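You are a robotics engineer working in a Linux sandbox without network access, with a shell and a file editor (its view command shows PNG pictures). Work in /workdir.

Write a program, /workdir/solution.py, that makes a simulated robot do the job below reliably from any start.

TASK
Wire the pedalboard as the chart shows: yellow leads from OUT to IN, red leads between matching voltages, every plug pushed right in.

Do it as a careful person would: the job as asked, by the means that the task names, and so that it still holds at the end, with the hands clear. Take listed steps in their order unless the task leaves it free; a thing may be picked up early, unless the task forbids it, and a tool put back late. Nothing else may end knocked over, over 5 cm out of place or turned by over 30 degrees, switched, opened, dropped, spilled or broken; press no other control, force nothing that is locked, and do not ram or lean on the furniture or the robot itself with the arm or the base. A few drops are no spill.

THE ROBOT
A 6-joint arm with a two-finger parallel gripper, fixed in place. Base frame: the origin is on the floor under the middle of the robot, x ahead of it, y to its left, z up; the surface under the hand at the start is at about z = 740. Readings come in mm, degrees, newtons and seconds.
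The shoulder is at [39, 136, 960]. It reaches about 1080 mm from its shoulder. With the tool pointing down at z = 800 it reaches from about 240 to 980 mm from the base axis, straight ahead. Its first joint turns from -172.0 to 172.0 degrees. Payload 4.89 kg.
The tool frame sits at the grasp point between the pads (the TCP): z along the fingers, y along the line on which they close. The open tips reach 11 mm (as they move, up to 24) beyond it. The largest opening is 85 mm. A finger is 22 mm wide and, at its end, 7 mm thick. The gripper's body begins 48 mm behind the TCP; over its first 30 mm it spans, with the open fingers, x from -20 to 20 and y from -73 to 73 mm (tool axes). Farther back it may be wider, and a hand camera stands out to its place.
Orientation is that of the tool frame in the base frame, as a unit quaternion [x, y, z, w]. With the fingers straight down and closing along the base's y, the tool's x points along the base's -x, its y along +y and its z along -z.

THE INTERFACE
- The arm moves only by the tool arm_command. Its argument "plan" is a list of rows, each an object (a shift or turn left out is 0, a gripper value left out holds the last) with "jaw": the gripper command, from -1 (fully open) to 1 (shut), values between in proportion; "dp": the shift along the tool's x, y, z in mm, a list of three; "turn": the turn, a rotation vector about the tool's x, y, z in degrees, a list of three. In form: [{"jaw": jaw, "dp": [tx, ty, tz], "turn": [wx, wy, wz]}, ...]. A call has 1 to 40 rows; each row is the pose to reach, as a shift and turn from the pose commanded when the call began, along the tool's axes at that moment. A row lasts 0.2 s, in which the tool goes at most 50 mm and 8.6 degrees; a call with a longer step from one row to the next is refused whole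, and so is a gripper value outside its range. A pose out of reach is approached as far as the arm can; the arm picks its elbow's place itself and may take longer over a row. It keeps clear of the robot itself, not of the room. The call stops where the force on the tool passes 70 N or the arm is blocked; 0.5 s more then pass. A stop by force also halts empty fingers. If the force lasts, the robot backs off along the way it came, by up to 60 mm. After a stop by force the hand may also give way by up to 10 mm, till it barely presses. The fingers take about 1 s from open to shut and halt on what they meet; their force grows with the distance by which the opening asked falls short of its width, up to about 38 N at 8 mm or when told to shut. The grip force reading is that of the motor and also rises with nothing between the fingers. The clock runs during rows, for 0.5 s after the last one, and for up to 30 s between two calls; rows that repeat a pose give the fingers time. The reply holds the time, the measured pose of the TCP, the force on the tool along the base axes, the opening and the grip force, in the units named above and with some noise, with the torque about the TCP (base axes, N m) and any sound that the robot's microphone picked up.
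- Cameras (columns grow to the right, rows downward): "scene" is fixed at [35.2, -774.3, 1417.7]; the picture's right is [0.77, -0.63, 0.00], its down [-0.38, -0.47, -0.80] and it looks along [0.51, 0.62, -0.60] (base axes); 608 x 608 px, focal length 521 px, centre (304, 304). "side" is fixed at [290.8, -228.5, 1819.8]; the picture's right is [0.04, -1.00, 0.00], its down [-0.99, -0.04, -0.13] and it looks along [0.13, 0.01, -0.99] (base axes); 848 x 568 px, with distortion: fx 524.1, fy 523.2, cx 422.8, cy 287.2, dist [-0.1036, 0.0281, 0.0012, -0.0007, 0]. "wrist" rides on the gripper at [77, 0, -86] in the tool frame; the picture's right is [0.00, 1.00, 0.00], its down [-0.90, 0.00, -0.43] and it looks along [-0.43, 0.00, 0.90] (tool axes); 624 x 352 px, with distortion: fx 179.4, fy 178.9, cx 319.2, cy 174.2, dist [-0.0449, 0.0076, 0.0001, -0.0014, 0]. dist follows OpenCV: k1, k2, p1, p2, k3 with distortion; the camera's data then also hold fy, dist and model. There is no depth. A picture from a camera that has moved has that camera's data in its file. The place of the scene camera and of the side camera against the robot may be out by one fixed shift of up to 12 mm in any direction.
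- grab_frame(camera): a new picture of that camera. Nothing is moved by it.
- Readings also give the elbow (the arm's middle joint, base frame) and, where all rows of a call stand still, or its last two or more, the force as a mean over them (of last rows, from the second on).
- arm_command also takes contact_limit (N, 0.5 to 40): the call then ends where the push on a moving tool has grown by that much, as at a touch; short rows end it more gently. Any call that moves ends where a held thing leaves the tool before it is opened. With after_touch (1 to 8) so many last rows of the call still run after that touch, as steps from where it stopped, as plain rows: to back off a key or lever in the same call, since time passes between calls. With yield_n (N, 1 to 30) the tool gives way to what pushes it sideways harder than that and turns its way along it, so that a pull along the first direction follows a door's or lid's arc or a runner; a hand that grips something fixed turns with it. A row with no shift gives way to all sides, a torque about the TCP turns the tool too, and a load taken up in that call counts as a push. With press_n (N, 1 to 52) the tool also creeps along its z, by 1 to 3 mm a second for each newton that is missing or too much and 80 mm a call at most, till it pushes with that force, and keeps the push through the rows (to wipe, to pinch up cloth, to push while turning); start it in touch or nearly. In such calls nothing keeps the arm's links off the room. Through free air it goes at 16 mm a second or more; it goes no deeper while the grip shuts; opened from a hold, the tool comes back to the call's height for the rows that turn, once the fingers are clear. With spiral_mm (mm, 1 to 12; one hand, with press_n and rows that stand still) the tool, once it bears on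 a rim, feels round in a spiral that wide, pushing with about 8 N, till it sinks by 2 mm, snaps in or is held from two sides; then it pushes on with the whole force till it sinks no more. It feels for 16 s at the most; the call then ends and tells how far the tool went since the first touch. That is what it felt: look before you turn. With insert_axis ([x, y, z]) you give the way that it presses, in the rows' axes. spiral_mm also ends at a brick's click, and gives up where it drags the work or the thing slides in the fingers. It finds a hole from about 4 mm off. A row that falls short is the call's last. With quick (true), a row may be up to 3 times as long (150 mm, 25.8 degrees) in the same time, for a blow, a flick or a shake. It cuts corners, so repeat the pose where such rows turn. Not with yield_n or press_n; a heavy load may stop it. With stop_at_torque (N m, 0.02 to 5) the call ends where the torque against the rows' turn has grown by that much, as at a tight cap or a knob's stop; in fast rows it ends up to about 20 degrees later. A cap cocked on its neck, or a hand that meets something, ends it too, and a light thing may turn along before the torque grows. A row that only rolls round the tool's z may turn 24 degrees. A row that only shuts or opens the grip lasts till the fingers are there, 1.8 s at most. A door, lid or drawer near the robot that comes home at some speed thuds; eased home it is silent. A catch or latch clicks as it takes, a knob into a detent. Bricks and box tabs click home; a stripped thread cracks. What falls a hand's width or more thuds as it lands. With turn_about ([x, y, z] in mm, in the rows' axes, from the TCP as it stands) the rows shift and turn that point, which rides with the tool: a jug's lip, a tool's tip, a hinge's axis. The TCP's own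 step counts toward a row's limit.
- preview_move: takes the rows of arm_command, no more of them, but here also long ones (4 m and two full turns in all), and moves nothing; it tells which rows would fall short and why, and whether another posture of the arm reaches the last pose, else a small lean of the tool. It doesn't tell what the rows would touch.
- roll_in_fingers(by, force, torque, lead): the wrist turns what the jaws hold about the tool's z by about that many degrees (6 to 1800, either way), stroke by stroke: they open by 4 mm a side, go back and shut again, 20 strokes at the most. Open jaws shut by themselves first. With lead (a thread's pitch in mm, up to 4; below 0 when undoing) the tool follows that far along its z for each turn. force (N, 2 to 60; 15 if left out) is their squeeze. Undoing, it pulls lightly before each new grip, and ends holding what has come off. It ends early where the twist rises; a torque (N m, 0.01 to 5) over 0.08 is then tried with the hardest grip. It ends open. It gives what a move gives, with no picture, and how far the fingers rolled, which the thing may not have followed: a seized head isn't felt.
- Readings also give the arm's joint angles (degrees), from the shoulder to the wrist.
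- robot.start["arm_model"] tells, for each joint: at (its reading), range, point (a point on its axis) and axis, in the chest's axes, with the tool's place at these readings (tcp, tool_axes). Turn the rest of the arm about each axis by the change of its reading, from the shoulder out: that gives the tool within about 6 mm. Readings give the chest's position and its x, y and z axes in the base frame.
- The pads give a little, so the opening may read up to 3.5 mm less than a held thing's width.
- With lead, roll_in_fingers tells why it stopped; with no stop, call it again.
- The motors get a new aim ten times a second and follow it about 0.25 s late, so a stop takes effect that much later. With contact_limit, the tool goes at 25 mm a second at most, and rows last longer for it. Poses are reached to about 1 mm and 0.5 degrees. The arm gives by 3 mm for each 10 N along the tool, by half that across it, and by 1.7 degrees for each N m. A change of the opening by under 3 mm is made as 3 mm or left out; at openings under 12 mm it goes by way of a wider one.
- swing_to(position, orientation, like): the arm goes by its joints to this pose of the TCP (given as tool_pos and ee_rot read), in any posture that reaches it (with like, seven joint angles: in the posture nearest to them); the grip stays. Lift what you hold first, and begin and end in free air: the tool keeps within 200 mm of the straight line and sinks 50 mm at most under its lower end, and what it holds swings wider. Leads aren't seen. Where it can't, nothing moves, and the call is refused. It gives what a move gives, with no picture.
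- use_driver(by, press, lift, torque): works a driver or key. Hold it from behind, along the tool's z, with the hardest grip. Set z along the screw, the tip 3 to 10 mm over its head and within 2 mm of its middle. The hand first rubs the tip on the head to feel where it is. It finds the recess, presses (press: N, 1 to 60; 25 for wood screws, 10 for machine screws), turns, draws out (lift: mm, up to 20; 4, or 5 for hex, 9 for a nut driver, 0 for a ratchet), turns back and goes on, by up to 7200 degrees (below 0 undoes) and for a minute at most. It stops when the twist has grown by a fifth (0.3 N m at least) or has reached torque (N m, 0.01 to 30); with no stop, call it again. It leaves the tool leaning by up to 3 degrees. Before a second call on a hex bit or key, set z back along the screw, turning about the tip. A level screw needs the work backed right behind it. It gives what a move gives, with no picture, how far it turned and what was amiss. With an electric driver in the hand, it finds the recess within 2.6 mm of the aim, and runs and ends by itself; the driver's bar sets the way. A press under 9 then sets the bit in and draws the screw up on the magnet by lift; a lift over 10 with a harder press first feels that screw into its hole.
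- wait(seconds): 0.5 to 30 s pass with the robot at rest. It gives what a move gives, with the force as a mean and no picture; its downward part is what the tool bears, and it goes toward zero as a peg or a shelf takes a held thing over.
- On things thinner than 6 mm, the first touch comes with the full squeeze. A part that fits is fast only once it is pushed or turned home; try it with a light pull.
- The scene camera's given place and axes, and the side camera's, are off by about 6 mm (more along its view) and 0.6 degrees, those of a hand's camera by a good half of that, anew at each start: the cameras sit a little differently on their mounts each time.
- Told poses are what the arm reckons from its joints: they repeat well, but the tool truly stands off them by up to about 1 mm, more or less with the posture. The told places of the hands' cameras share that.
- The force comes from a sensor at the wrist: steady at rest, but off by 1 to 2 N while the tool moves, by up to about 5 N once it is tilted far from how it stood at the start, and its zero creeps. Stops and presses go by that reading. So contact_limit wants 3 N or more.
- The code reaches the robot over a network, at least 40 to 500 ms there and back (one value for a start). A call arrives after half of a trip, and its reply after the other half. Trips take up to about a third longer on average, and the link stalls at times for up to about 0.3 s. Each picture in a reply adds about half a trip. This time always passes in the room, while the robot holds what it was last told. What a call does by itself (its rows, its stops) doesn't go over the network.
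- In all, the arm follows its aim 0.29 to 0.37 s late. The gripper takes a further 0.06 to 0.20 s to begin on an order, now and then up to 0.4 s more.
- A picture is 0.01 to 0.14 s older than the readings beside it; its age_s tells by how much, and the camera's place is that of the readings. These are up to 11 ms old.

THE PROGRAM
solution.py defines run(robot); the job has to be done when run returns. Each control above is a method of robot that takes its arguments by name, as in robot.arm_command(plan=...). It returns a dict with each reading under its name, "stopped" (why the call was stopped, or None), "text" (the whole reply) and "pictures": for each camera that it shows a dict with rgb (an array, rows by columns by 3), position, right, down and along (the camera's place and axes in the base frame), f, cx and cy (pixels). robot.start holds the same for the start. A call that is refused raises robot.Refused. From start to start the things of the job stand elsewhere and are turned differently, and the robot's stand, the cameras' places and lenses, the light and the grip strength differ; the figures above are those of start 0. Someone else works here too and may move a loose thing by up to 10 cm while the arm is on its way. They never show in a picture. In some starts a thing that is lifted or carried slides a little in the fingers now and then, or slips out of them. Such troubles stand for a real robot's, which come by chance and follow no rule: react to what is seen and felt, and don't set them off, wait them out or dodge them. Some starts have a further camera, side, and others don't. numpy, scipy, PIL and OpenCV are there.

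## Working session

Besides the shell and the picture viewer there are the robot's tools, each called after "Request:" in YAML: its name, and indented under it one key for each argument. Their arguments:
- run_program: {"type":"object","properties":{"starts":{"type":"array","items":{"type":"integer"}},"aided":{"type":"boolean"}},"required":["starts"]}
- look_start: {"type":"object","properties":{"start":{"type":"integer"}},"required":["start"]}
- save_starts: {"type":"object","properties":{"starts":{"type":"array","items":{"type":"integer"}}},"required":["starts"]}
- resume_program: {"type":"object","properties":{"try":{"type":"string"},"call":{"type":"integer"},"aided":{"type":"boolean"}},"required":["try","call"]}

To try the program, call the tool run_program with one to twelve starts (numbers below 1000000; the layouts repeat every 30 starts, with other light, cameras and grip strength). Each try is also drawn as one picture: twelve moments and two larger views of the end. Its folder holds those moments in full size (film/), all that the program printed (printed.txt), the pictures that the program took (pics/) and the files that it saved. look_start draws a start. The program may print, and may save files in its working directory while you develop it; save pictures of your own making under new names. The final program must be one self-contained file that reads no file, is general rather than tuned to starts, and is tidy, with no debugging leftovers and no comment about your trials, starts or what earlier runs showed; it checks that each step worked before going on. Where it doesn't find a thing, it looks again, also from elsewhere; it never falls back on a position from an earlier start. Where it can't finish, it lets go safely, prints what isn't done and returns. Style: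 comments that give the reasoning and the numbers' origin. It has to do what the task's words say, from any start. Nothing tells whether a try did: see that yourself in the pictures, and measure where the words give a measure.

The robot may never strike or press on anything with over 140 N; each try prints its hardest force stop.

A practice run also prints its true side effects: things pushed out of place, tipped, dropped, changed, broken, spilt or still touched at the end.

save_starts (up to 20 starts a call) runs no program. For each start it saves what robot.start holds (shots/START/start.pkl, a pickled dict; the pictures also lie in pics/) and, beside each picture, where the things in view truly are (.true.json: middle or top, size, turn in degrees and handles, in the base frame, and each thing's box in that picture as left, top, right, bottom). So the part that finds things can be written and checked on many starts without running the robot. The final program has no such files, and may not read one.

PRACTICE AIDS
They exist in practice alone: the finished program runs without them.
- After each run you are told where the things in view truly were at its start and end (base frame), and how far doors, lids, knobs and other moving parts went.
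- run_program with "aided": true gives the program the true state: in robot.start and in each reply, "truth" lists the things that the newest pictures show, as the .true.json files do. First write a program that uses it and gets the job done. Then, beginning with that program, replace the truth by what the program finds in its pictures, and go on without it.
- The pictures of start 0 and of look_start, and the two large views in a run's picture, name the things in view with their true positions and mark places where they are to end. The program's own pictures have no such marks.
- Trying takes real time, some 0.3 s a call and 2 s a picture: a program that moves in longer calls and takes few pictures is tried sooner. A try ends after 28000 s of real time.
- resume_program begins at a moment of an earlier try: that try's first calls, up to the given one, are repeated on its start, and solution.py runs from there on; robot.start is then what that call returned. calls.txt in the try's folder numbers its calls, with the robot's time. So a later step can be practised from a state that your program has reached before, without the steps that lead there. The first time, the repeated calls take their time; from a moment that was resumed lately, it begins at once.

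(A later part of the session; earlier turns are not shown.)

```bash
cd /workdir && sed -n 520,951p src/50_job.py
```

```text
        """Pushes in the held plug, whose pin is started in this socket, lets go and backs off: by the
        shifts of exit_way, or else along the fingers."""
        arm, kind = self.arm, self.held.kind
        self.push_down(GRIP_PUSH, 8.0)
        if not arm.snapped:
            with suppress(Setback):     # with its pin in the socket, it can't be askew
                self.check_hold()
            if self.pin_offset(name)[2] > -2.0:
                self.move(shifted(arm.pose, 4 * HOVER * UP))
                raise Setback(f'the plug does not enter {name}')
        felt = self.room.plug_in(name, kind).moved((self.pin_offset(name)[2] + kind.pin) * UP)
        held, self.held = self.held, None
        rot = arm.pose[1]
        right_in, plug = self.confirm(name, felt)
        if plug and not right_in and tries > 1:
            self.move((plug.middle - rot @ held.middle, rot), step=10.0, turn=5.0, settle=2)
            self.start_anew(name, held)
            self.push_in(name, exit_way, tries - 1)
            return
        self.back_off(*(exit_way or [10 * UP - 45 * rot[:, 2]]))
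        if not right_in:
            raise Setback(f'the plug is not home in {name}')

    def start_anew(self, name, held):
        """A plug that stays proud under the hardest push may have a cord under it. So it is drawn
        out, high enough for a cord to spring back, and comes in low from the side, sweeping it away."""
        arm, lean = self.arm, hand_angles(*self.arm.pose)[0]
        arm.grip(0.0)
        if not arm.shift(90 * UP, step=15.0, contact_limit=GRIP_PUSH):
            raise Setback(f'the plug is stuck in {name}')
        self.held = held
        self.check(True)
        self.started.remove(name)
        arm.resync()
        self.check_hold()
        aside = (25 if name in OUTLETS else -25) * self.room.board.v
        low = self.over(name, lean, HOVER / 2)
        for pose in (shifted(arm.pose, aside), shifted(low, aside), low):
            self.move(pose, step=15.0, contact_limit=SNAG)
        self.find_hole(name, lean)

    def plug_in(self, name, lean, exit_way=()):
        """From over a socket: puts the held plug right in and lets go."""
        self.find_hole(name, lean)
        self.push_in(name, exit_way)

    def push_standing(self, name, kind):
        """Pushes in the plug in this socket, if a close look shows it standing proud there."""
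        arm, room, skip = self.arm, self.room, (name,)
        arm.opening = work_opening(kind)
        plug = room.plug_in(name, kind).moved(0.75 * kind.pin * UP)
        grasp = plan_grasp(room, plug, name, [], [], room.board.facing + 180.0, skip)
        if not grasp:
            raise Setback(f'no room to take the plug in {name}')
        self.travel(shifted(grasp.pose, grasp.approach), skip=skip)
        standing = self.standing_in(arm.look(), name, kind, LEANS)
        if not standing or (name in room.seated and standing.face[2] < room.board.origin[2] + LOOSE):
            self.started.discard(name)
            return
        room.seated.pop(name, None)
        self.started.add(name)
        arm.snapped = False
        if standing.face[2] > room.board.origin[2] + 6:
            self.shut_on(standing, grasp._replace(pose=shifted(grasp.pose, standing.middle - plug.middle)), skip)
            self.push_in(name)
        else:       # round the barrel of so low a plug, the fingers would meet its neighbour
            right_in = self.confirm(name, standing)[0]
            self.back_off(grasp.approach)
            if not right_in:
                raise Setback(f'the plug is not home in {name}')

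    def confirm(self, name, felt):
        """Lets go of a plug that was pushed in, and presses it until it is seen to be right in.
        Where a cord hides it, the place at which the fingers last felt it has to do. A cord in front
        of it can also make it look higher than it is, so after the hardest push the lower one counts.

        Returns whether it is right in, and the plug as it stands, if that is known.
        """
        arm, home = self.arm, self.room.plug_in(name, felt.kind)
        self.started.add(name)
        arm.grip(2 * home.kind.radius + 8)
        arm.resync()
        # With the pads beside the boot, the camera sees all of the barrel.
        beside_boot = (home.tail - 2 * UP - arm.pose[1] @ (PAD, 0, TIP), arm.pose[1])
        latched = pressed = False
        for attempt in range(4):
            self.move(beside_boot, step=20.0, turn=5.0, settle=1)
            plug = self.standing_in(arm.look(), name, home.kind) or felt
            if pressed and felt.middle[2] < plug.middle[2]:
                plug = felt
            # The snap comes up to 2 mm short of the stop, so a plug that doesn't look flush then is
            # pressed once more. Without a snap it has to have borne the hardest push, and to be flush.
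            most = PROUD if latched else FLUSH if arm.snapped or pressed else -np.inf
            if plug and (plug.middle - home.middle)[2] < most:
                self.started.remove(name)
                self.room.seated[name] = home.kind
                return True, plug
            if not plug or attempt == 3:
                return False, plug
            latched |= arm.snapped
            felt = self.press_home(plug)
            pressed = felt is not None and not arm.snapped

    def press_home(self, plug):
        """Shut on the boot, the fingers bear on the barrel's shoulder, and can push with any force.

        They lean just enough for the cord to pass the palm, with their lower corners on the axis,
        or farther on if the cord has tilted the plug out of their reach.
        Returns the plug as they leave it; None if they found no boot, or slid off it.
        """
        arm, opening, felt = self.arm, self.arm.opening, None
        lean, shoulder = hand_angles(*arm.pose)[0], plug.tail - plug.kind.boot * UP
        rot, corner = hand_rotation(lean, -20.0), (PAD - 1, 0, TIP)
        for farther in (0.0, 2.5, 5.0):
            self.move((shoulder + 3 * UP + farther * heading(lean) - rot @ corner, rot), step=10.0, turn=5.0, settle=2)
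            arm.tare, arm.snapped = arm.force, False
            arm.grip(0.0)
            log('PRESS', arm.width, farther)  # DEV
            if BOOT < arm.width < 10:       # on the boot, not on the cord or the barrel
                self.push_down(MOST_PUSH, 4.0)
            width = arm.width
            if BOOT < width < 10 or arm.snapped:
                felt = plug.moved((arm.measured[0] + rot @ corner - shoulder)[2] * UP)
                log('FELT', round(felt.face[2] - self.room.board.origin[2], 1))  # DEV
            arm.grip(opening)
            if felt or width > BOOT:
                break
        return felt


# ---------------------------------------------------------------------------------------------
# The job.
# ---------------------------------------------------------------------------------------------
ROUNDS, TRIES = 3, 6
PATIENCE = 3600.0       # s; the job takes a third of this


class Job(Handler):
    def take_lead(self, kind, name, count):
        """Takes a plug of a free lead, after laying the lead nearer if it is out of easy reach."""
        for _ in range(3):
            plug, direct = self.pick(*self.find_lead(kind, name, count), name)
            partners = [other for other in self.loose if paired(plug, other)]
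            if len(partners) == 1:
                self.loose.remove(partners[0])
            if direct:
                self.put = None
                return
            self.put_down(name, 15.0)
        raise Setback(f'no {kind.colour} plug can be taken the right way round')

    def leave_free_end(self, first):
        self.free_ends[first] = self.held.to_base(self.arm.measured)
        self.let_go()

    @contextmanager
    def leading(self, way, first):
        """Takes the free end of the lead in the first socket along a way. If that fails, or what is
        done with it there, it is laid back where it was: dropped, it could fall out of reach."""
        try:
            for pose in way[1:]:        # leg by leg, as the force reading drifts with the hand's tilt
                whole = self.arm.move(pose, step=20.0, contact_limit=TUG)
                if not whole:
                    self.room.barred.append(pose)
                self.check(whole)
            yield
        except Setback:
            if self.held:
                self.retrace([shifted(way[0], 3 * UP), *way[1:]])
                self.leave_free_end(first)
            raise

    def plug_in_free_end(self, way, first, name, lean):
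        with self.leading(way, first):
            self.move(way[-1], settle=2)
            self.check_hold()
            self.plug_in(name, lean)

    # ----------------------------------------------------------------------------- patch leads
    def find_partner(self, view):
        """The other plug of the patch lead that is held upright. It hangs beside it, pin down."""
        held, rot = self.held.to_base(self.arm.measured), self.arm.measured[1]
        # The cord keeps it 20 to 45 mm to the side; what is farther off stands in the next pedal.
        places = grid(np.arange(-55, 56, 2.5), np.arange(-110, 16, 2.5))
        places = places[np.abs(places[:, 0]) > 17]
        points = held.middle - 8 * unit(rot[:, 0] * (1, 1, 0)) + places[:, :1] * rot[:, 1] + places[:, 1:] * UP
        points = points[np.argsort(-blob_response([view], YELLOW, points))[:150]]
        tilts = np.radians(np.arange(-40, 41, 8))[:, None]
        middles, tried = np.broadcast_arrays(points[:, None], np.sin(tilts) * rot[:, 1] - np.cos(tilts) * UP)
        scores = plug_quality([view], YELLOW, middles, tried)
        best = np.unravel_index(np.argmax(scores), scores.shape)
        partner = fit_plug([view], Plug(YELLOW, middles[best], tried[best]), np.eye(3), rot[:, 1][None], 0.1)
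        return fit_hanging(view, partner) if partner.quality >= 0.55 else None

    def see_partner(self, shifts):
        """The hanging plug. The same view shows the tip of the held one, whose shift is noted."""
        view = self.check_hold()
        shifts.append(tip_shift(view, self.held.to_base(self.arm.measured)))
        partner = self.find_partner(view)
        if partner is None:
            raise Setback("the lead's other plug is not in sight")
        return partner

    def follow_tip(self, shifts):
        """The stiff cord can turn the held plug between the pads, which are 20 mm behind its face.
        A sighting of the shiny pin can be false, so it takes several to count."""
        held, shift = self.held, np.median(shifts)
        log('TIP', np.round(shifts, 1))  # DEV
        if shift > 2.0:
            pivot = held.face - 20 * held.axis
            axis = unit(held.tip + min(shift, 7.0) * axes(held.axis, CAMERA - held.tip)[:, 0] - pivot)
            self.held = Plug(YELLOW, pivot + (20 - YELLOW.barrel / 2) * axis, axis)

    def start_patch(self, pair):
        """Lets the hanging plug of a patch lead drop into its socket, then plugs in the one held.

        Set down anywhere else, the stiff cord would push it over, often in between two pedals.
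        """
        arm, board = self.arm, self.room.board
        middle = (board.socket(pair[0]) + board.socket(pair[1])) / 2
        front = board.facing + 180.0
        self.carry_lead(upright_pose(self.held, middle + 145 * UP, self.lean_at(pair[0], front)), 4)
        shifts = [0.0]
        partner = self.see_partner(shifts).to_tool(arm.measured)
        side = np.sign(arm.measured[1] @ partner.middle @ board.u)
        name, other = pair if side > 0 else pair[::-1]
        lean = self.lean_at(name, front - 10 * side)
        socket, aim = board.socket(other), board.socket(other) + 15 * UP
        for _ in range(8):
            rot = self.over(name, lean, 0.0)[1]
            above = (aim - rot @ partner.tip, rot)
            for _ in range(5):
                # It follows a hop better than a small step. Its swing takes ten rows to die away.
                self.move(shifted(above, 40 * UP), above, step=21.0, settle=10)
                partner = self.see_partner(shifts)
                error, partner = aim - partner.tip, partner.to_tool(arm.measured)
                if np.linalg.norm(error[:2]) < 1.3:
                    break
                above = shifted(above, error)
            self.move(shifted(arm.pose, (error[2] - 35) * UP), step=18.0, settle=3)
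            view = arm.look()
            landed, held = self.find_partner(view), self.held
            self.follow_tip(shifts)
            hover = self.over(name, lean, HOVER)
            self.move((np.append(hover[0][:2], arm.pose[0][2]), hover[1]), hover, step=8.0, settle=10)
            if self.standing_in(self.check_hold(), other, YELLOW, LEANS):
                self.started.add(other)
                self.plug_in(name, lean)
                return
            if landed:      # its tip was on the pedal, which tells its distance better than its size
                sight = landed.tip - view.position
                miss = view.position + sight * (socket[2] - view.position[2]) / sight[2] - socket
                log('MISS', (miss @ board.rot).round(1))  # DEV
                aim = aim - miss * min(0.8, 4.0 / np.linalg.norm(miss))
            self.move(shifted(arm.pose, 75 * UP), step=15.0)
            self.held = held
        raise Setback(f'the hanging plug did not drop into {other}')

    def finish_patch(self, first, name):
        """For a second plug that has not stayed in its jack."""
        arm, room, board = self.arm, self.room, self.room.board
        front = board.facing + 180.0
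        plug, direct = self.pick(*self.find_free_end(first, name), name, front, (name,))
        lean = self.lean_at(name, front)
        lifted = shifted(arm.pose, max(board.origin[2] + 2 * HOVER - plug.tip[2], 5.0) * UP)
        corners = plan_route(room, lifted, self.over(name, lean, HOVER), 14.0,
                             Load(self.held, room.plug_in(first, YELLOW).tail), (name,))
        if not direct or not corners:
            raise Setback('no way from the free end to its socket')
        self.plug_in_free_end([arm.pose, lifted, *corners], first, name, lean)

    # ----------------------------------------------------------------------------- power leads
    def start_feed(self, name, second):
        """Plugs in the held end of a power lead, and on the way lays the other on the table.

        Left to hang, that end would drop between the pedals and the pack, out of the fingers' reach.
        """
        plan = plan_laying(self.room, name, second, [*self.loose, *self.free_ends.values()], self.held)
        if plan is None:
            raise Setback('no room to lay a free end')
        laid, lean, way = plan
        log('LAY', show(self.room, laid))  # DEV
        self.carry_lead(way[0], 4)
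        self.move(*way[1:], step=20.0, settle=2)
        self.check_hold()
        self.free_ends[name] = laid
        # Coming down aslant, the camera may slip under an earlier lead. The same way leads out again.
        self.plug_in(name, lean, [30 * UP, 30 * UP + way[-3][0] - way[-2][0]])

    def finish_feed(self, first, name):
        """Plugs in the free end. If it can't be taken the right way as it lies, it is turned first."""
        arm, room, board = self.arm, self.room, self.room.board
        anchor = room.plug_in(first, RED).tail
        for _ in range(3):
            plug, direct = self.pick(*self.find_free_end(first, name), name)
            lifted = shifted(arm.pose, 60 * UP + 15 * unit((anchor - plug.tail) * (1, 1, 0)))
            lean = direct and plan_lean(room, self.held, name, azimuth_of(board.socket(name) - anchor), 75)
            hover = lean and self.over(name, lean.azimuth, HOVER)
            corners = lean and plan_carry(room, lifted, hover, Load(self.held, anchor),
                                          name not in OUTLETS and room.tangle(*hover) > 0)
            if corners:
                self.plug_in_free_end([arm.pose, lifted, *corners], first, name, lean.azimuth)
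                return
            lifted = shifted(arm.pose, 30 * UP)
            way = plan_turning(room, first, name, self.loose, self.held, lifted, self.turned)
            if way is None:
                break
            with self.leading([arm.pose, lifted, *way[:-1]], first), suppress(Setback):
                self.ease_to(way[-1])       # a plug that has turned in the fingers touches early
            self.leave_free_end(first)
            self.turned.append(self.free_ends[first])
            log('TURNED', show(room, self.free_ends[first]))  # DEV
        raise Setback('the free end cannot be taken the right way round')

    # ----------------------------------------------------------------------------- the whole
    def missing(self, pairs=PATCHES + FEEDS):
        return [pair for pair in pairs if not all(name in self.room.seated for name in pair)]

    def wire(self, kind, pair):
        """Does what is left to do for one pair of sockets."""
        seated = self.room.seated
        self.arm.opening = work_opening(kind)
        if not any(name in seated or name in self.started for name in pair):
            if pair[0] in self.free_ends:       # a lead that has come out again lies in the way, so it goes first
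                self.put = self.free_ends.pop(pair[0]), 100.0
            self.take_lead(kind, pair[0], len(self.missing(PATCHES if kind is YELLOW else FEEDS)))
            if kind is YELLOW:
                self.start_patch(pair)
            else:
                self.start_feed(*pair)
        for name in pair:
            if name in self.started:
                self.push_standing(name, kind)
        first, second = sorted(pair, key=lambda name: name not in seated)
        if first not in seated:
            raise Setback('the lead has come out again')
        if second not in seated:
            (self.finish_patch if kind is YELLOW else self.finish_feed)(first, second)
        self.free_ends.pop(first, None)
        self.turned.clear()

    def recover(self, pair):
        """After a setback: empties the hand, lifts it clear and sees whether the board has moved."""
        if self.held and not any(name in self.room.seated for name in pair):
            self.started -= set(pair)
            with suppress(Setback):
                # By its other plug, a lead that hung badly may hang well.
                self.put_down(pair[0], -70.0)
        with suppress(Setback):
            if self.arm.opening < work_opening(RED):
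                self.let_go()
            self.relocate_board()

    def heights(self, view):
        """How far above their home the plugs stand that this view shows well: {socket: mm}."""
        found = {}
        for name, kind in self.room.seated.items():
            home = self.room.plug_in(name, kind)
            sight = home.middle - view.position
            plug = np.linalg.norm(sight) < 250 and unit(sight)[2] > -0.88 and self.standing_in(view, name, kind)
            if plug:
                found[name] = (plug.middle - home.middle)[2]
        return found

    def inspect(self):
        """Looks at all plugs again, as a pull on a cord may have loosened one since it went in."""
        room, lowest = self.room, {}
        for name in list(room.seated):
            # From the free side of its row, and slanted enough to show its height.
            toward, views = unit(room.board.v * (-1 if name in OUTLETS else 1) - 1.2 * UP), []
            for _ in range(2):
                if lowest.get(name, np.inf) > LOOSE:
                    with suppress(Setback):
                        views.append(self.look_at(room.board.socket(name) + 25 * UP, 210.0,
                                                  lambda sights: 4 * sights @ toward, views))
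                        for other, height in self.heights(views[-1]).items():
                            lowest[other] = min(height, lowest.get(other, np.inf))
            log('INSPECT', name, lowest.get(name), len(views))  # DEV
            if lowest.get(name, 0.0) > LOOSE:
                try:
                    self.push_standing(name, room.seated[name])
                except Setback:
                    self.let_go()
            elif name not in lowest and views and all(spot_sockets(view, room.board, [name], 2) for view in views):
                barrel = room.board.socket(name) + np.linspace(6, 22, 5)[:, None] * UP
                if clutter(views, barrel).mean() < 0.5:
                    del room.seated[name]

    def wire_all(self):
        for _ in range(ROUNDS):
            self.room.barred.clear()
            for pair in self.missing():
                for _ in range(TRIES):
                    if self.arm.reading['time'] > PATIENCE:
                        return
                    try:
                        self.wire(YELLOW if pair in PATCHES else RED, pair)
                        break
                    except Setback as setback:
                        log('SETBACK', pair, setback)  # DEV
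                        print(f'Setback with the lead between {pair[0]} and {pair[1]}: {setback}.')
                        self.arm.look()  # DEV
                        self.recover(pair)
            self.inspect()
            if not self.missing():
                return

    def withdraw(self):
        """Takes the empty hand up and away from the work."""
        try:
            self.travel((self.room.board.to_base([0, -120, 260]), hand_rotation(180.0, 0.0)))
        except Setback:
            self.back_off(max(self.room.board.origin[2] + 200 - self.arm.pose[0][2], 0.0) * UP)


def run(robot):
    job = Job(robot)
    try:
        job.locate_board()
    except Setback as setback:
        print(f'Nothing is wired: {setback}.')
        return
    try:
        job.wire_all()
        job.withdraw()
    except (Caught, Setback) as trouble:
        print(f'Stopped: {trouble}.')
    job.arm.look()  # DEV
    for first, second in job.missing():
        print(f'Not done: the lead between {first} and {second}.')
    if not job.missing():
        print('All seven leads are plugged in.')
```

```bash
cd /workdir && cat src/30_model.py src/40_arm.py
```

```text
# ---------------------------------------------------------------------------------------------
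# The arm and the room as shapes, to plan with. Poses are (position, rotation matrix), also stacked.
# ---------------------------------------------------------------------------------------------
# Link lengths, from the joint axes in robot.start['arm_model'].
SHOULDER = np.array([60.0, 0.0, 960.0])
UPPER_ARM, FOREARM, FOREARM_SIDE, WRIST_SIDE, WRIST_LINK, HAND = 425.0, 392.0, 7.0, 134.0, 100.0, 242.0

TIP = 24.0                      # the nearly shut fingers reach this far past the TCP
PAD = 11.0                      # half of a finger's width
OPEN = 85.0
CAMERA = np.array([77.0, 0.0, -86.0])
TOOL_DOWN = np.diag([1.0, -1.0, -1.0])


def hand_rotation(azimuth, pitch, tilt=0.0):
    """The camera on the side azimuth; the fingers swung from straight down toward it by pitch."""
    angles = np.stack(np.broadcast_arrays(azimuth, tilt, -np.asarray(pitch, float)), -1)
    return Rotation.from_euler('ZXY', angles, degrees=True).as_matrix() @ TOOL_DOWN


class Posture:
    """The arm's elbow-up posture for tool poses, and whether it can take them with room to spare."""

    def __init__(self, position, rot):
        z = rot[..., 2]
        self.wrist = position - HAND * z
        reach = self.wrist - SHOULDER
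        radius = np.maximum(np.hypot(reach[..., 0], reach[..., 1]), WRIST_SIDE + 1)
        self.pan = azimuth_of(reach) - np.degrees(np.arcsin(WRIST_SIDE / radius))
        out, side = heading(self.pan), heading(self.pan + 90.0)
        link = unit(np.cross(z, side))
        self.roll = np.degrees(np.arctan2(np.sum(np.cross(-link, rot[..., 0]) * z, -1),
                                          np.sum(-link * rot[..., 0], -1)))
        self.knuckle = self.wrist - WRIST_LINK * link
        self.forearm_end = self.knuckle - (WRIST_SIDE - FOREARM_SIDE) * side
        ahead, above = np.sum((self.knuckle - SHOULDER) * out, -1), self.knuckle[..., 2] - SHOULDER[2]
        self.span = span = np.hypot(ahead, above)
        cosine = (UPPER_ARM ** 2 + span ** 2 - FOREARM ** 2) / (2 * UPPER_ARM * span)
        rise = np.arctan2(above, ahead) + np.arccos(np.clip(cosine, -1, 1))
        self.elbow = (SHOULDER + FOREARM_SIDE * side
                      + UPPER_ARM * (np.cos(rise)[..., None] * out + np.sin(rise)[..., None] * UP))
        # Folded tighter than 185 mm the wrist meets the shoulder; 817 mm is the stretched arm.
        self.possible = ((span > 185) & (span < 800) & (ahead > 120) & (np.abs(self.roll) < 171)
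                         & (np.abs(np.sum(z * side, -1)) < 0.94))

    def balls(self):
        """Centres and radii of balls round the wrist's housings and the forearm."""
        forearm = self.elbow - self.forearm_end
        centres = [self.knuckle, (self.knuckle + self.forearm_end) / 2, (self.knuckle + self.wrist) / 2]
        centres += [self.forearm_end + share * forearm for share in (0.0, 0.2, 0.45)]
        return np.stack(centres, -2), np.array([62.0, 48.0, 48.0, 62.0, 45.0, 45.0])


def tip_reach(opening):
    """The fingers move on an arc: wide open they reach 11 mm past the TCP."""
    return TIP - 13.0 * (max(opening - 10.0, 0.0) / 75.0) ** 2


def hand_balls(opening):
    """Balls (x, y, z, radius) that make up the hand in the tool frame; the first 24 are the pads."""
    tip, gap = tip_reach(opening), opening / 2
    balls = [(x, s * (gap + 3.5), tip - back, 3.5)
             for s in (-1, 1) for x in (-7.5, 0, 7.5) for back in (3.5, 11, 19, 27)]
    for s in (-1, 1):
        for x in (-1, 1):
            balls += [(5 * x, s * (gap + 8), tip - 38, 8), (6 * x, s * (gap + 14), tip - 52, 13),
                      (7 * x, s * (0.3 * opening + 32), -45, 13),
                      (5 * x, s * (0.12 * opening + 47), -66, 15)]
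        balls += [(0, 22 * s, -66, 20), (-47, 7 * s, -103, 19), (-47, 7 * s, -122, 19)]   # palm, box
    balls += [(0, 0, z, 40) for z in (-105, -130, -160, -195)] + [(0, 0, -242, 50), (0, 0, -265, 48)]
    balls += [(82, 0, -97, 21), (64, 0, -117, 12), (48, 0, -134, 12)]                 # camera, stalk
    return np.array(balls, float)


def segment_distance(points, start, end):
    along = end - start
    share = np.clip((points - start) @ along / (along @ along + 1e-9), 0, 1)
    return np.linalg.norm(points - start - share[..., None] * along, axis=-1)


def box_distance(points, middle, half):
    out = np.abs(points - middle) - half
    return np.linalg.norm(np.maximum(out, 0), axis=-1) + np.minimum(out.max(-1), 0)


Clearance = namedtuple('Clearance', 'pads rest table cords wrist')


class Room:
    """What the arm has to keep clear of."""

    def __init__(self, board, chart):
        self.board, self.chart = board, chart
        self.seated = {}        # socket name: the kind of plug that is home in it
        self.barred = []        # poses short of which the hand has met something unforeseen

    @property
    def table(self):
        return self.board.origin[2] - BOARD_HEIGHT

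    def plug_in(self, name, kind):
        """A plug as it stands when it is home in this socket."""
        return Plug(kind, self.board.socket(name) + kind.barrel / 2 * UP, -UP)

    def board_distance(self, points):
        local = self.board.to_local(points)
        distance = box_distance(local, (0, -2.5, PLATE_HEIGHT - BOARD_HEIGHT - 10), (217, 109.5, 10))
        distance = np.minimum(distance, box_distance(local, (0, 68, -30), (130, 25, 30)))
        # The pedals are alike and symmetric, so fold them all onto one half of one.
        local[..., 0] = np.abs(np.abs(np.abs(local[..., 0]) - 105.6) - 52.8)
        distance = np.minimum(distance, box_distance(local, (0, -42.5, -30), (44, 58, 30)))
        distance = np.minimum(distance, box_distance(local, (16, -49, 5), (3, 3, 5)) - 5.5)    # knob
        return np.minimum(distance, box_distance(local, (0, -90, 7), (1, 1, 7)) - 7.5)   # footswitch

    def chart_distance(self, points):
        """To the wedge that the chart fills, and to the wall, which is no nearer than its foot."""
        u, v, z = np.moveaxis(self.chart.to_local(points), -1, 0)
        lean = np.radians(CHART_LEAN)
        out = np.stack([np.abs(u) - CHART_HALF_WIDTH, z * np.sin(lean) - v * np.cos(lean),
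                        z - CHART_LENGTH * np.cos(lean)], -1)
        wedge = np.linalg.norm(np.maximum(out, 0), axis=-1) + np.minimum(out.max(-1), 0)
        foot = self.chart.to_base([[s * CHART_HALF_WIDTH, 185.0, 0] for s in (-1, 1)])
        return np.minimum(wedge - 8.0, foot[:, 0].max() - points[..., 0])     # 8: its pose's error

    def distance(self, points, loose=(), skip=()):
        """To the nearest hard thing above the table: with these loose plugs, without those sockets'."""
        distance = np.minimum(self.board_distance(points), self.chart_distance(points))
        for name, kind in self.seated.items():
            if name not in skip:
                foot = self.board.socket(name)
                distance = np.minimum(distance, segment_distance(
                    points, foot, foot + (kind.barrel + 3) * UP) - kind.radius)
        for plug in loose:
            distance = np.minimum(distance, segment_distance(points, plug.tip, plug.tail) - plug.kind.radius)
        return distance

    def cord_distance(self, points, skip=()):
        """To the cords of the plugs that are in. They give way, but shouldn't be caught."""
        distance = np.full(points.shape[:-1], 999.0)
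        local = self.board.to_local(points)
        for pair in PATCHES:        # the stiff yellow ones stand as arches
            count = sum(name in self.seated for name in pair)
            if count and not set(pair) & set(skip):
                middle = (SOCKETS[pair[0]][0] + SOCKETS[pair[1]][0]) / 2
                half = (26, 6, 45) if count == 2 else (34, 14, 55)
                distance = np.minimum(distance, box_distance(local, (middle, 0, 80), half))
        for name, kind in self.seated.items():      # the red ones bend over just above the boot
            if kind is RED and name not in skip:
                distance = np.minimum(distance, box_distance(local, (*SOCKETS[name], 46), (3, 3, 6)) - 5)
        return distance

    def tangle(self, positions, rots):
        """How deep the fingertips or the camera are in the space where finished power leads may
        stand in loops: up to 90 mm round the line that runs 70 mm over their two sockets."""
        points = np.stack([positions + TIP * rots[..., 2], positions + rots @ CAMERA])
        depth = np.zeros(positions.shape[:-1])
        for pair in FEEDS:
            if all(name in self.seated for name in pair):
                ends = [self.board.socket(name) + 70 * UP for name in pair]
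                depth = np.maximum(depth, 90 - segment_distance(points, *ends).min(0))
        return depth

    def clearance(self, position, rot, opening, loose=(), skip=()):
        """How far the pads and the rest of the arm keep off hard things, how far the pads are over
        the table, and the hand and the wrist from the cords; all -99 where the arm can't take the pose.

        The balls round the wrist's housings reach 15 mm lower than these do.
        """
        balls = hand_balls(opening)
        posture = Posture(position, rot)
        arm_centres, arm_radii = posture.balls()
        hand = position[..., None, :] + balls[:, :3] @ np.swapaxes(rot, -1, -2)
        centres, radii = np.concatenate([hand, arm_centres], -2), np.concatenate([balls[:, 3], arm_radii])
        gaps = self.distance(centres, loose, skip) - radii
        heights = centres[..., 2] - self.table - radii
        found = [gaps[..., :24], np.minimum(gaps, heights)[..., 24:], heights[..., :24],
                 self.cord_distance(hand, skip) - balls[:, 3], self.cord_distance(arm_centres) - arm_radii + 15]
        return Clearance(*(np.where(posture.possible, part.min(-1), -99.0) for part in found))


def hand_angles(position, rot):
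    """hand_rotation's angles, the azimuth in the turn that the last joint's stops allow."""
    azimuth, tilt, pitch = Rotation.from_matrix(rot @ TOOL_DOWN).as_euler('ZXY', degrees=True).T
    posture = Posture(position, rot)
    natural = posture.pan + 180.0 - posture.roll
    return np.stack([natural + wrap(azimuth - natural), -pitch, tilt], -1)


def interpolate(poses, step=45.0, turn=8.0):
    """Poses along straight legs through those given (the first left out), each a row's worth."""
    positions, rots = [], []
    for (p0, r0), (p1, r1) in zip(poses, poses[1:]):
        a0, a1 = hand_angles(p0, r0), hand_angles(p1, r1)
        count = int(np.ceil(max(np.linalg.norm(p1 - p0) / step, np.linalg.norm(a1 - a0) / turn, 0.1)))
        while True:
            shares = np.arange(count + 1)[:, None] / count
            leg = hand_rotation(*(a0 + shares * (a1 - a0)).T)
            turns = Rotation.from_matrix(np.swapaxes(leg[:-1], 1, 2) @ leg[1:]).magnitude()
            if np.degrees(turns.max()) <= turn + 0.2:
                break
            count += 1
        positions.append((p0 + shares * (p1 - p0))[1:])
        rots.append(leg[1:])
    return np.concatenate(positions), np.concatenate(rots)


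def viewpoint(target, distance, azimuth, pitch, tilt=0.0):
    """The pose from which the hand camera sees the target a little clear of the fingertips."""
    rot = hand_rotation(azimuth, pitch, tilt)
    sight = np.array([-np.sin(np.radians(12.0)), 0.0, np.cos(np.radians(12.0))])
    return target - rot @ (CAMERA + distance * sight), rot


def grasp_pose(plug, side, angle, depth):
    """The hand on a plug: its z at angle to the plug's axis, leaning out to side, camera outmost.

    One corner of each pad passes the axis by depth (on the table that can be the radius at most).
    The other corner is the lowest part of the hand once the plug is upright, so it stays a few
    mm behind the barrel's face.
    """
    sine, cosine = np.sin(np.radians(angle)), np.cos(np.radians(angle))
    z, x = cosine * plug.axis - sine * side, sine * plug.axis + cosine * side
    spare = min(plug.kind.barrel - 23.0, 5.0)
    corner = plug.face - min(2 * PAD * sine + spare, plug.kind.barrel - 5.0) * plug.axis - depth * side
    return corner - TIP * z + PAD * x, axes(z, x)


def upright_pose(held, face, azimuth):
    """The pose that holds a plug pin down with its face at a point, the hand leaning to azimuth."""
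    rot = hand_rotation(azimuth, -np.degrees(np.arctan2(held.axis[0], held.axis[2])))
    return face - rot @ held.face, rot


def lying_pose(held, middle, azimuth):
    """The pose that lays a plug flat with its middle at a point, its pin toward azimuth."""
    angle = np.degrees(np.arctan2(held.axis[0], held.axis[2]))
    rot = hand_rotation(azimuth + 180.0 * (angle < 0), np.copysign(90.0, angle) - angle)
    return middle - rot @ held.middle, rot


def shifted(pose, by):
    return pose[0] + by, pose[1]


# ---------------------------------------------------------------------------------------------
# The robot.
# ---------------------------------------------------------------------------------------------
class Setback(Exception):
    """A step didn't work; whoever catches this looks again and makes a new plan."""


class Caught(Exception):
    """The hand is caught in a cord, and could get free only by tearing at it."""


class Arm:
    """Absolute poses on top of the robot's relative rows. pose is the one last commanded."""

    def __init__(self, robot):
        self.robot = robot
        self.reading = robot.start
        self.pose = self.measured
        self.opening = OPEN
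        self.astray = False         # whether the robot's commanded pose may be off ours
        self.tare = np.zeros(3)     # the force reading with nothing touched
        self.snapped = False        # whether a plug was heard to snap home since this was reset
        self.correction, self.gains = np.zeros(6), 1.0      # of the hand camera

    @property
    def measured(self):
        return (np.array(self.reading['tool_pos'], float),
                Rotation.from_quat(self.reading['ee_rot']).as_matrix())

    @property
    def force(self):
        return np.array(self.reading.get('mean force', self.reading['ft_force']), float)

    @property
    def load(self):
        return self.force - self.tare

    @property
    def width(self):
        return self.reading['gripper_width']

    def rows(self, positions, rots):
        position, rot = self.pose
        turns = Rotation.from_matrix(rot.T @ rots).as_rotvec(degrees=True)
        return [{'dp': shift.tolist(), 'turn': turn.tolist(), 'jaw': 1.0 - 2.0 * self.opening / OPEN}
                for shift, turn in zip((positions - position) @ rot, turns)]

    def command(self, positions, rots, **options):
        """One call. True if it ran through all of its rows."""
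        try:
            self.reading = self.robot.arm_command(plan=self.rows(positions, rots), **options)
        except self.robot.Refused as refusal:
            raise Setback(f'a move was refused ({refusal})') from None
        self.snapped |= any(line.startswith('heard') and 'snap' in line
                            for line in self.reading['text'].splitlines())
        whole = not self.reading['stopped'] and 'out of reach' not in self.reading['text']
        self.pose = positions[-1], rots[-1]
        if not whole or 'press_n' in options:
            self.pose, self.astray = self.measured, True
        trace(self, len(positions), options)  # DEV
        return whole

    def resync(self):
        """In free air: counts from where the tool is, which takes out the arm's 1 mm of error.

        After a stop our commanded pose may be off the robot's, turn and all.
        """
        if self.astray:
            self.shift(np.zeros(3), settle=2)
            log('RESYNC', (self.measured[0] - self.pose[0]).round(1))  # DEV
        self.pose = self.measured if self.astray else (self.measured[0], self.pose[1])
        self.astray = False

    def follow(self, positions, rots, **options):
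        """Any number of rows. True if the arm got through them without a stop."""
        while len(positions):
            # A call takes 40 rows, and a row's turn is ambiguous from half a turn on.
            turned = Rotation.from_matrix(self.pose[1].T @ rots[:40]).magnitude() > np.radians(170)
            count = np.argmax(turned) if turned.any() else 40
            if not self.command(positions[:count], rots[:count], **options):
                return False
            positions, rots = positions[count:], rots[count:]
        return True

    def move(self, *poses, step=45.0, turn=8.0, settle=0, **options):
        """Straight legs through the poses, and settle more rows at the last."""
        return self.follow(*interpolate([self.pose, *poses, *[poses[-1]] * settle], step, turn), **options)

    def shift(self, by, **options):
        return self.move((self.pose[0] + by, self.pose[1]), **options)

    def grip(self, opening):
        self.opening = opening
        self.shift(np.zeros(3), settle=1)

    def look(self, camera='wrist'):
        reply = self.robot.grab_frame(camera=camera)
        picture = reply['pictures'][camera]
        self.truth = reply.get('truth')  # DEV
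        keep(self, picture, camera)  # DEV
        return self.view(picture, camera)

    def view(self, picture, camera):
        if camera != 'wrist':
            return View(picture)
        return View(picture, (self.measured, self.width), self.correction, self.gains)
```

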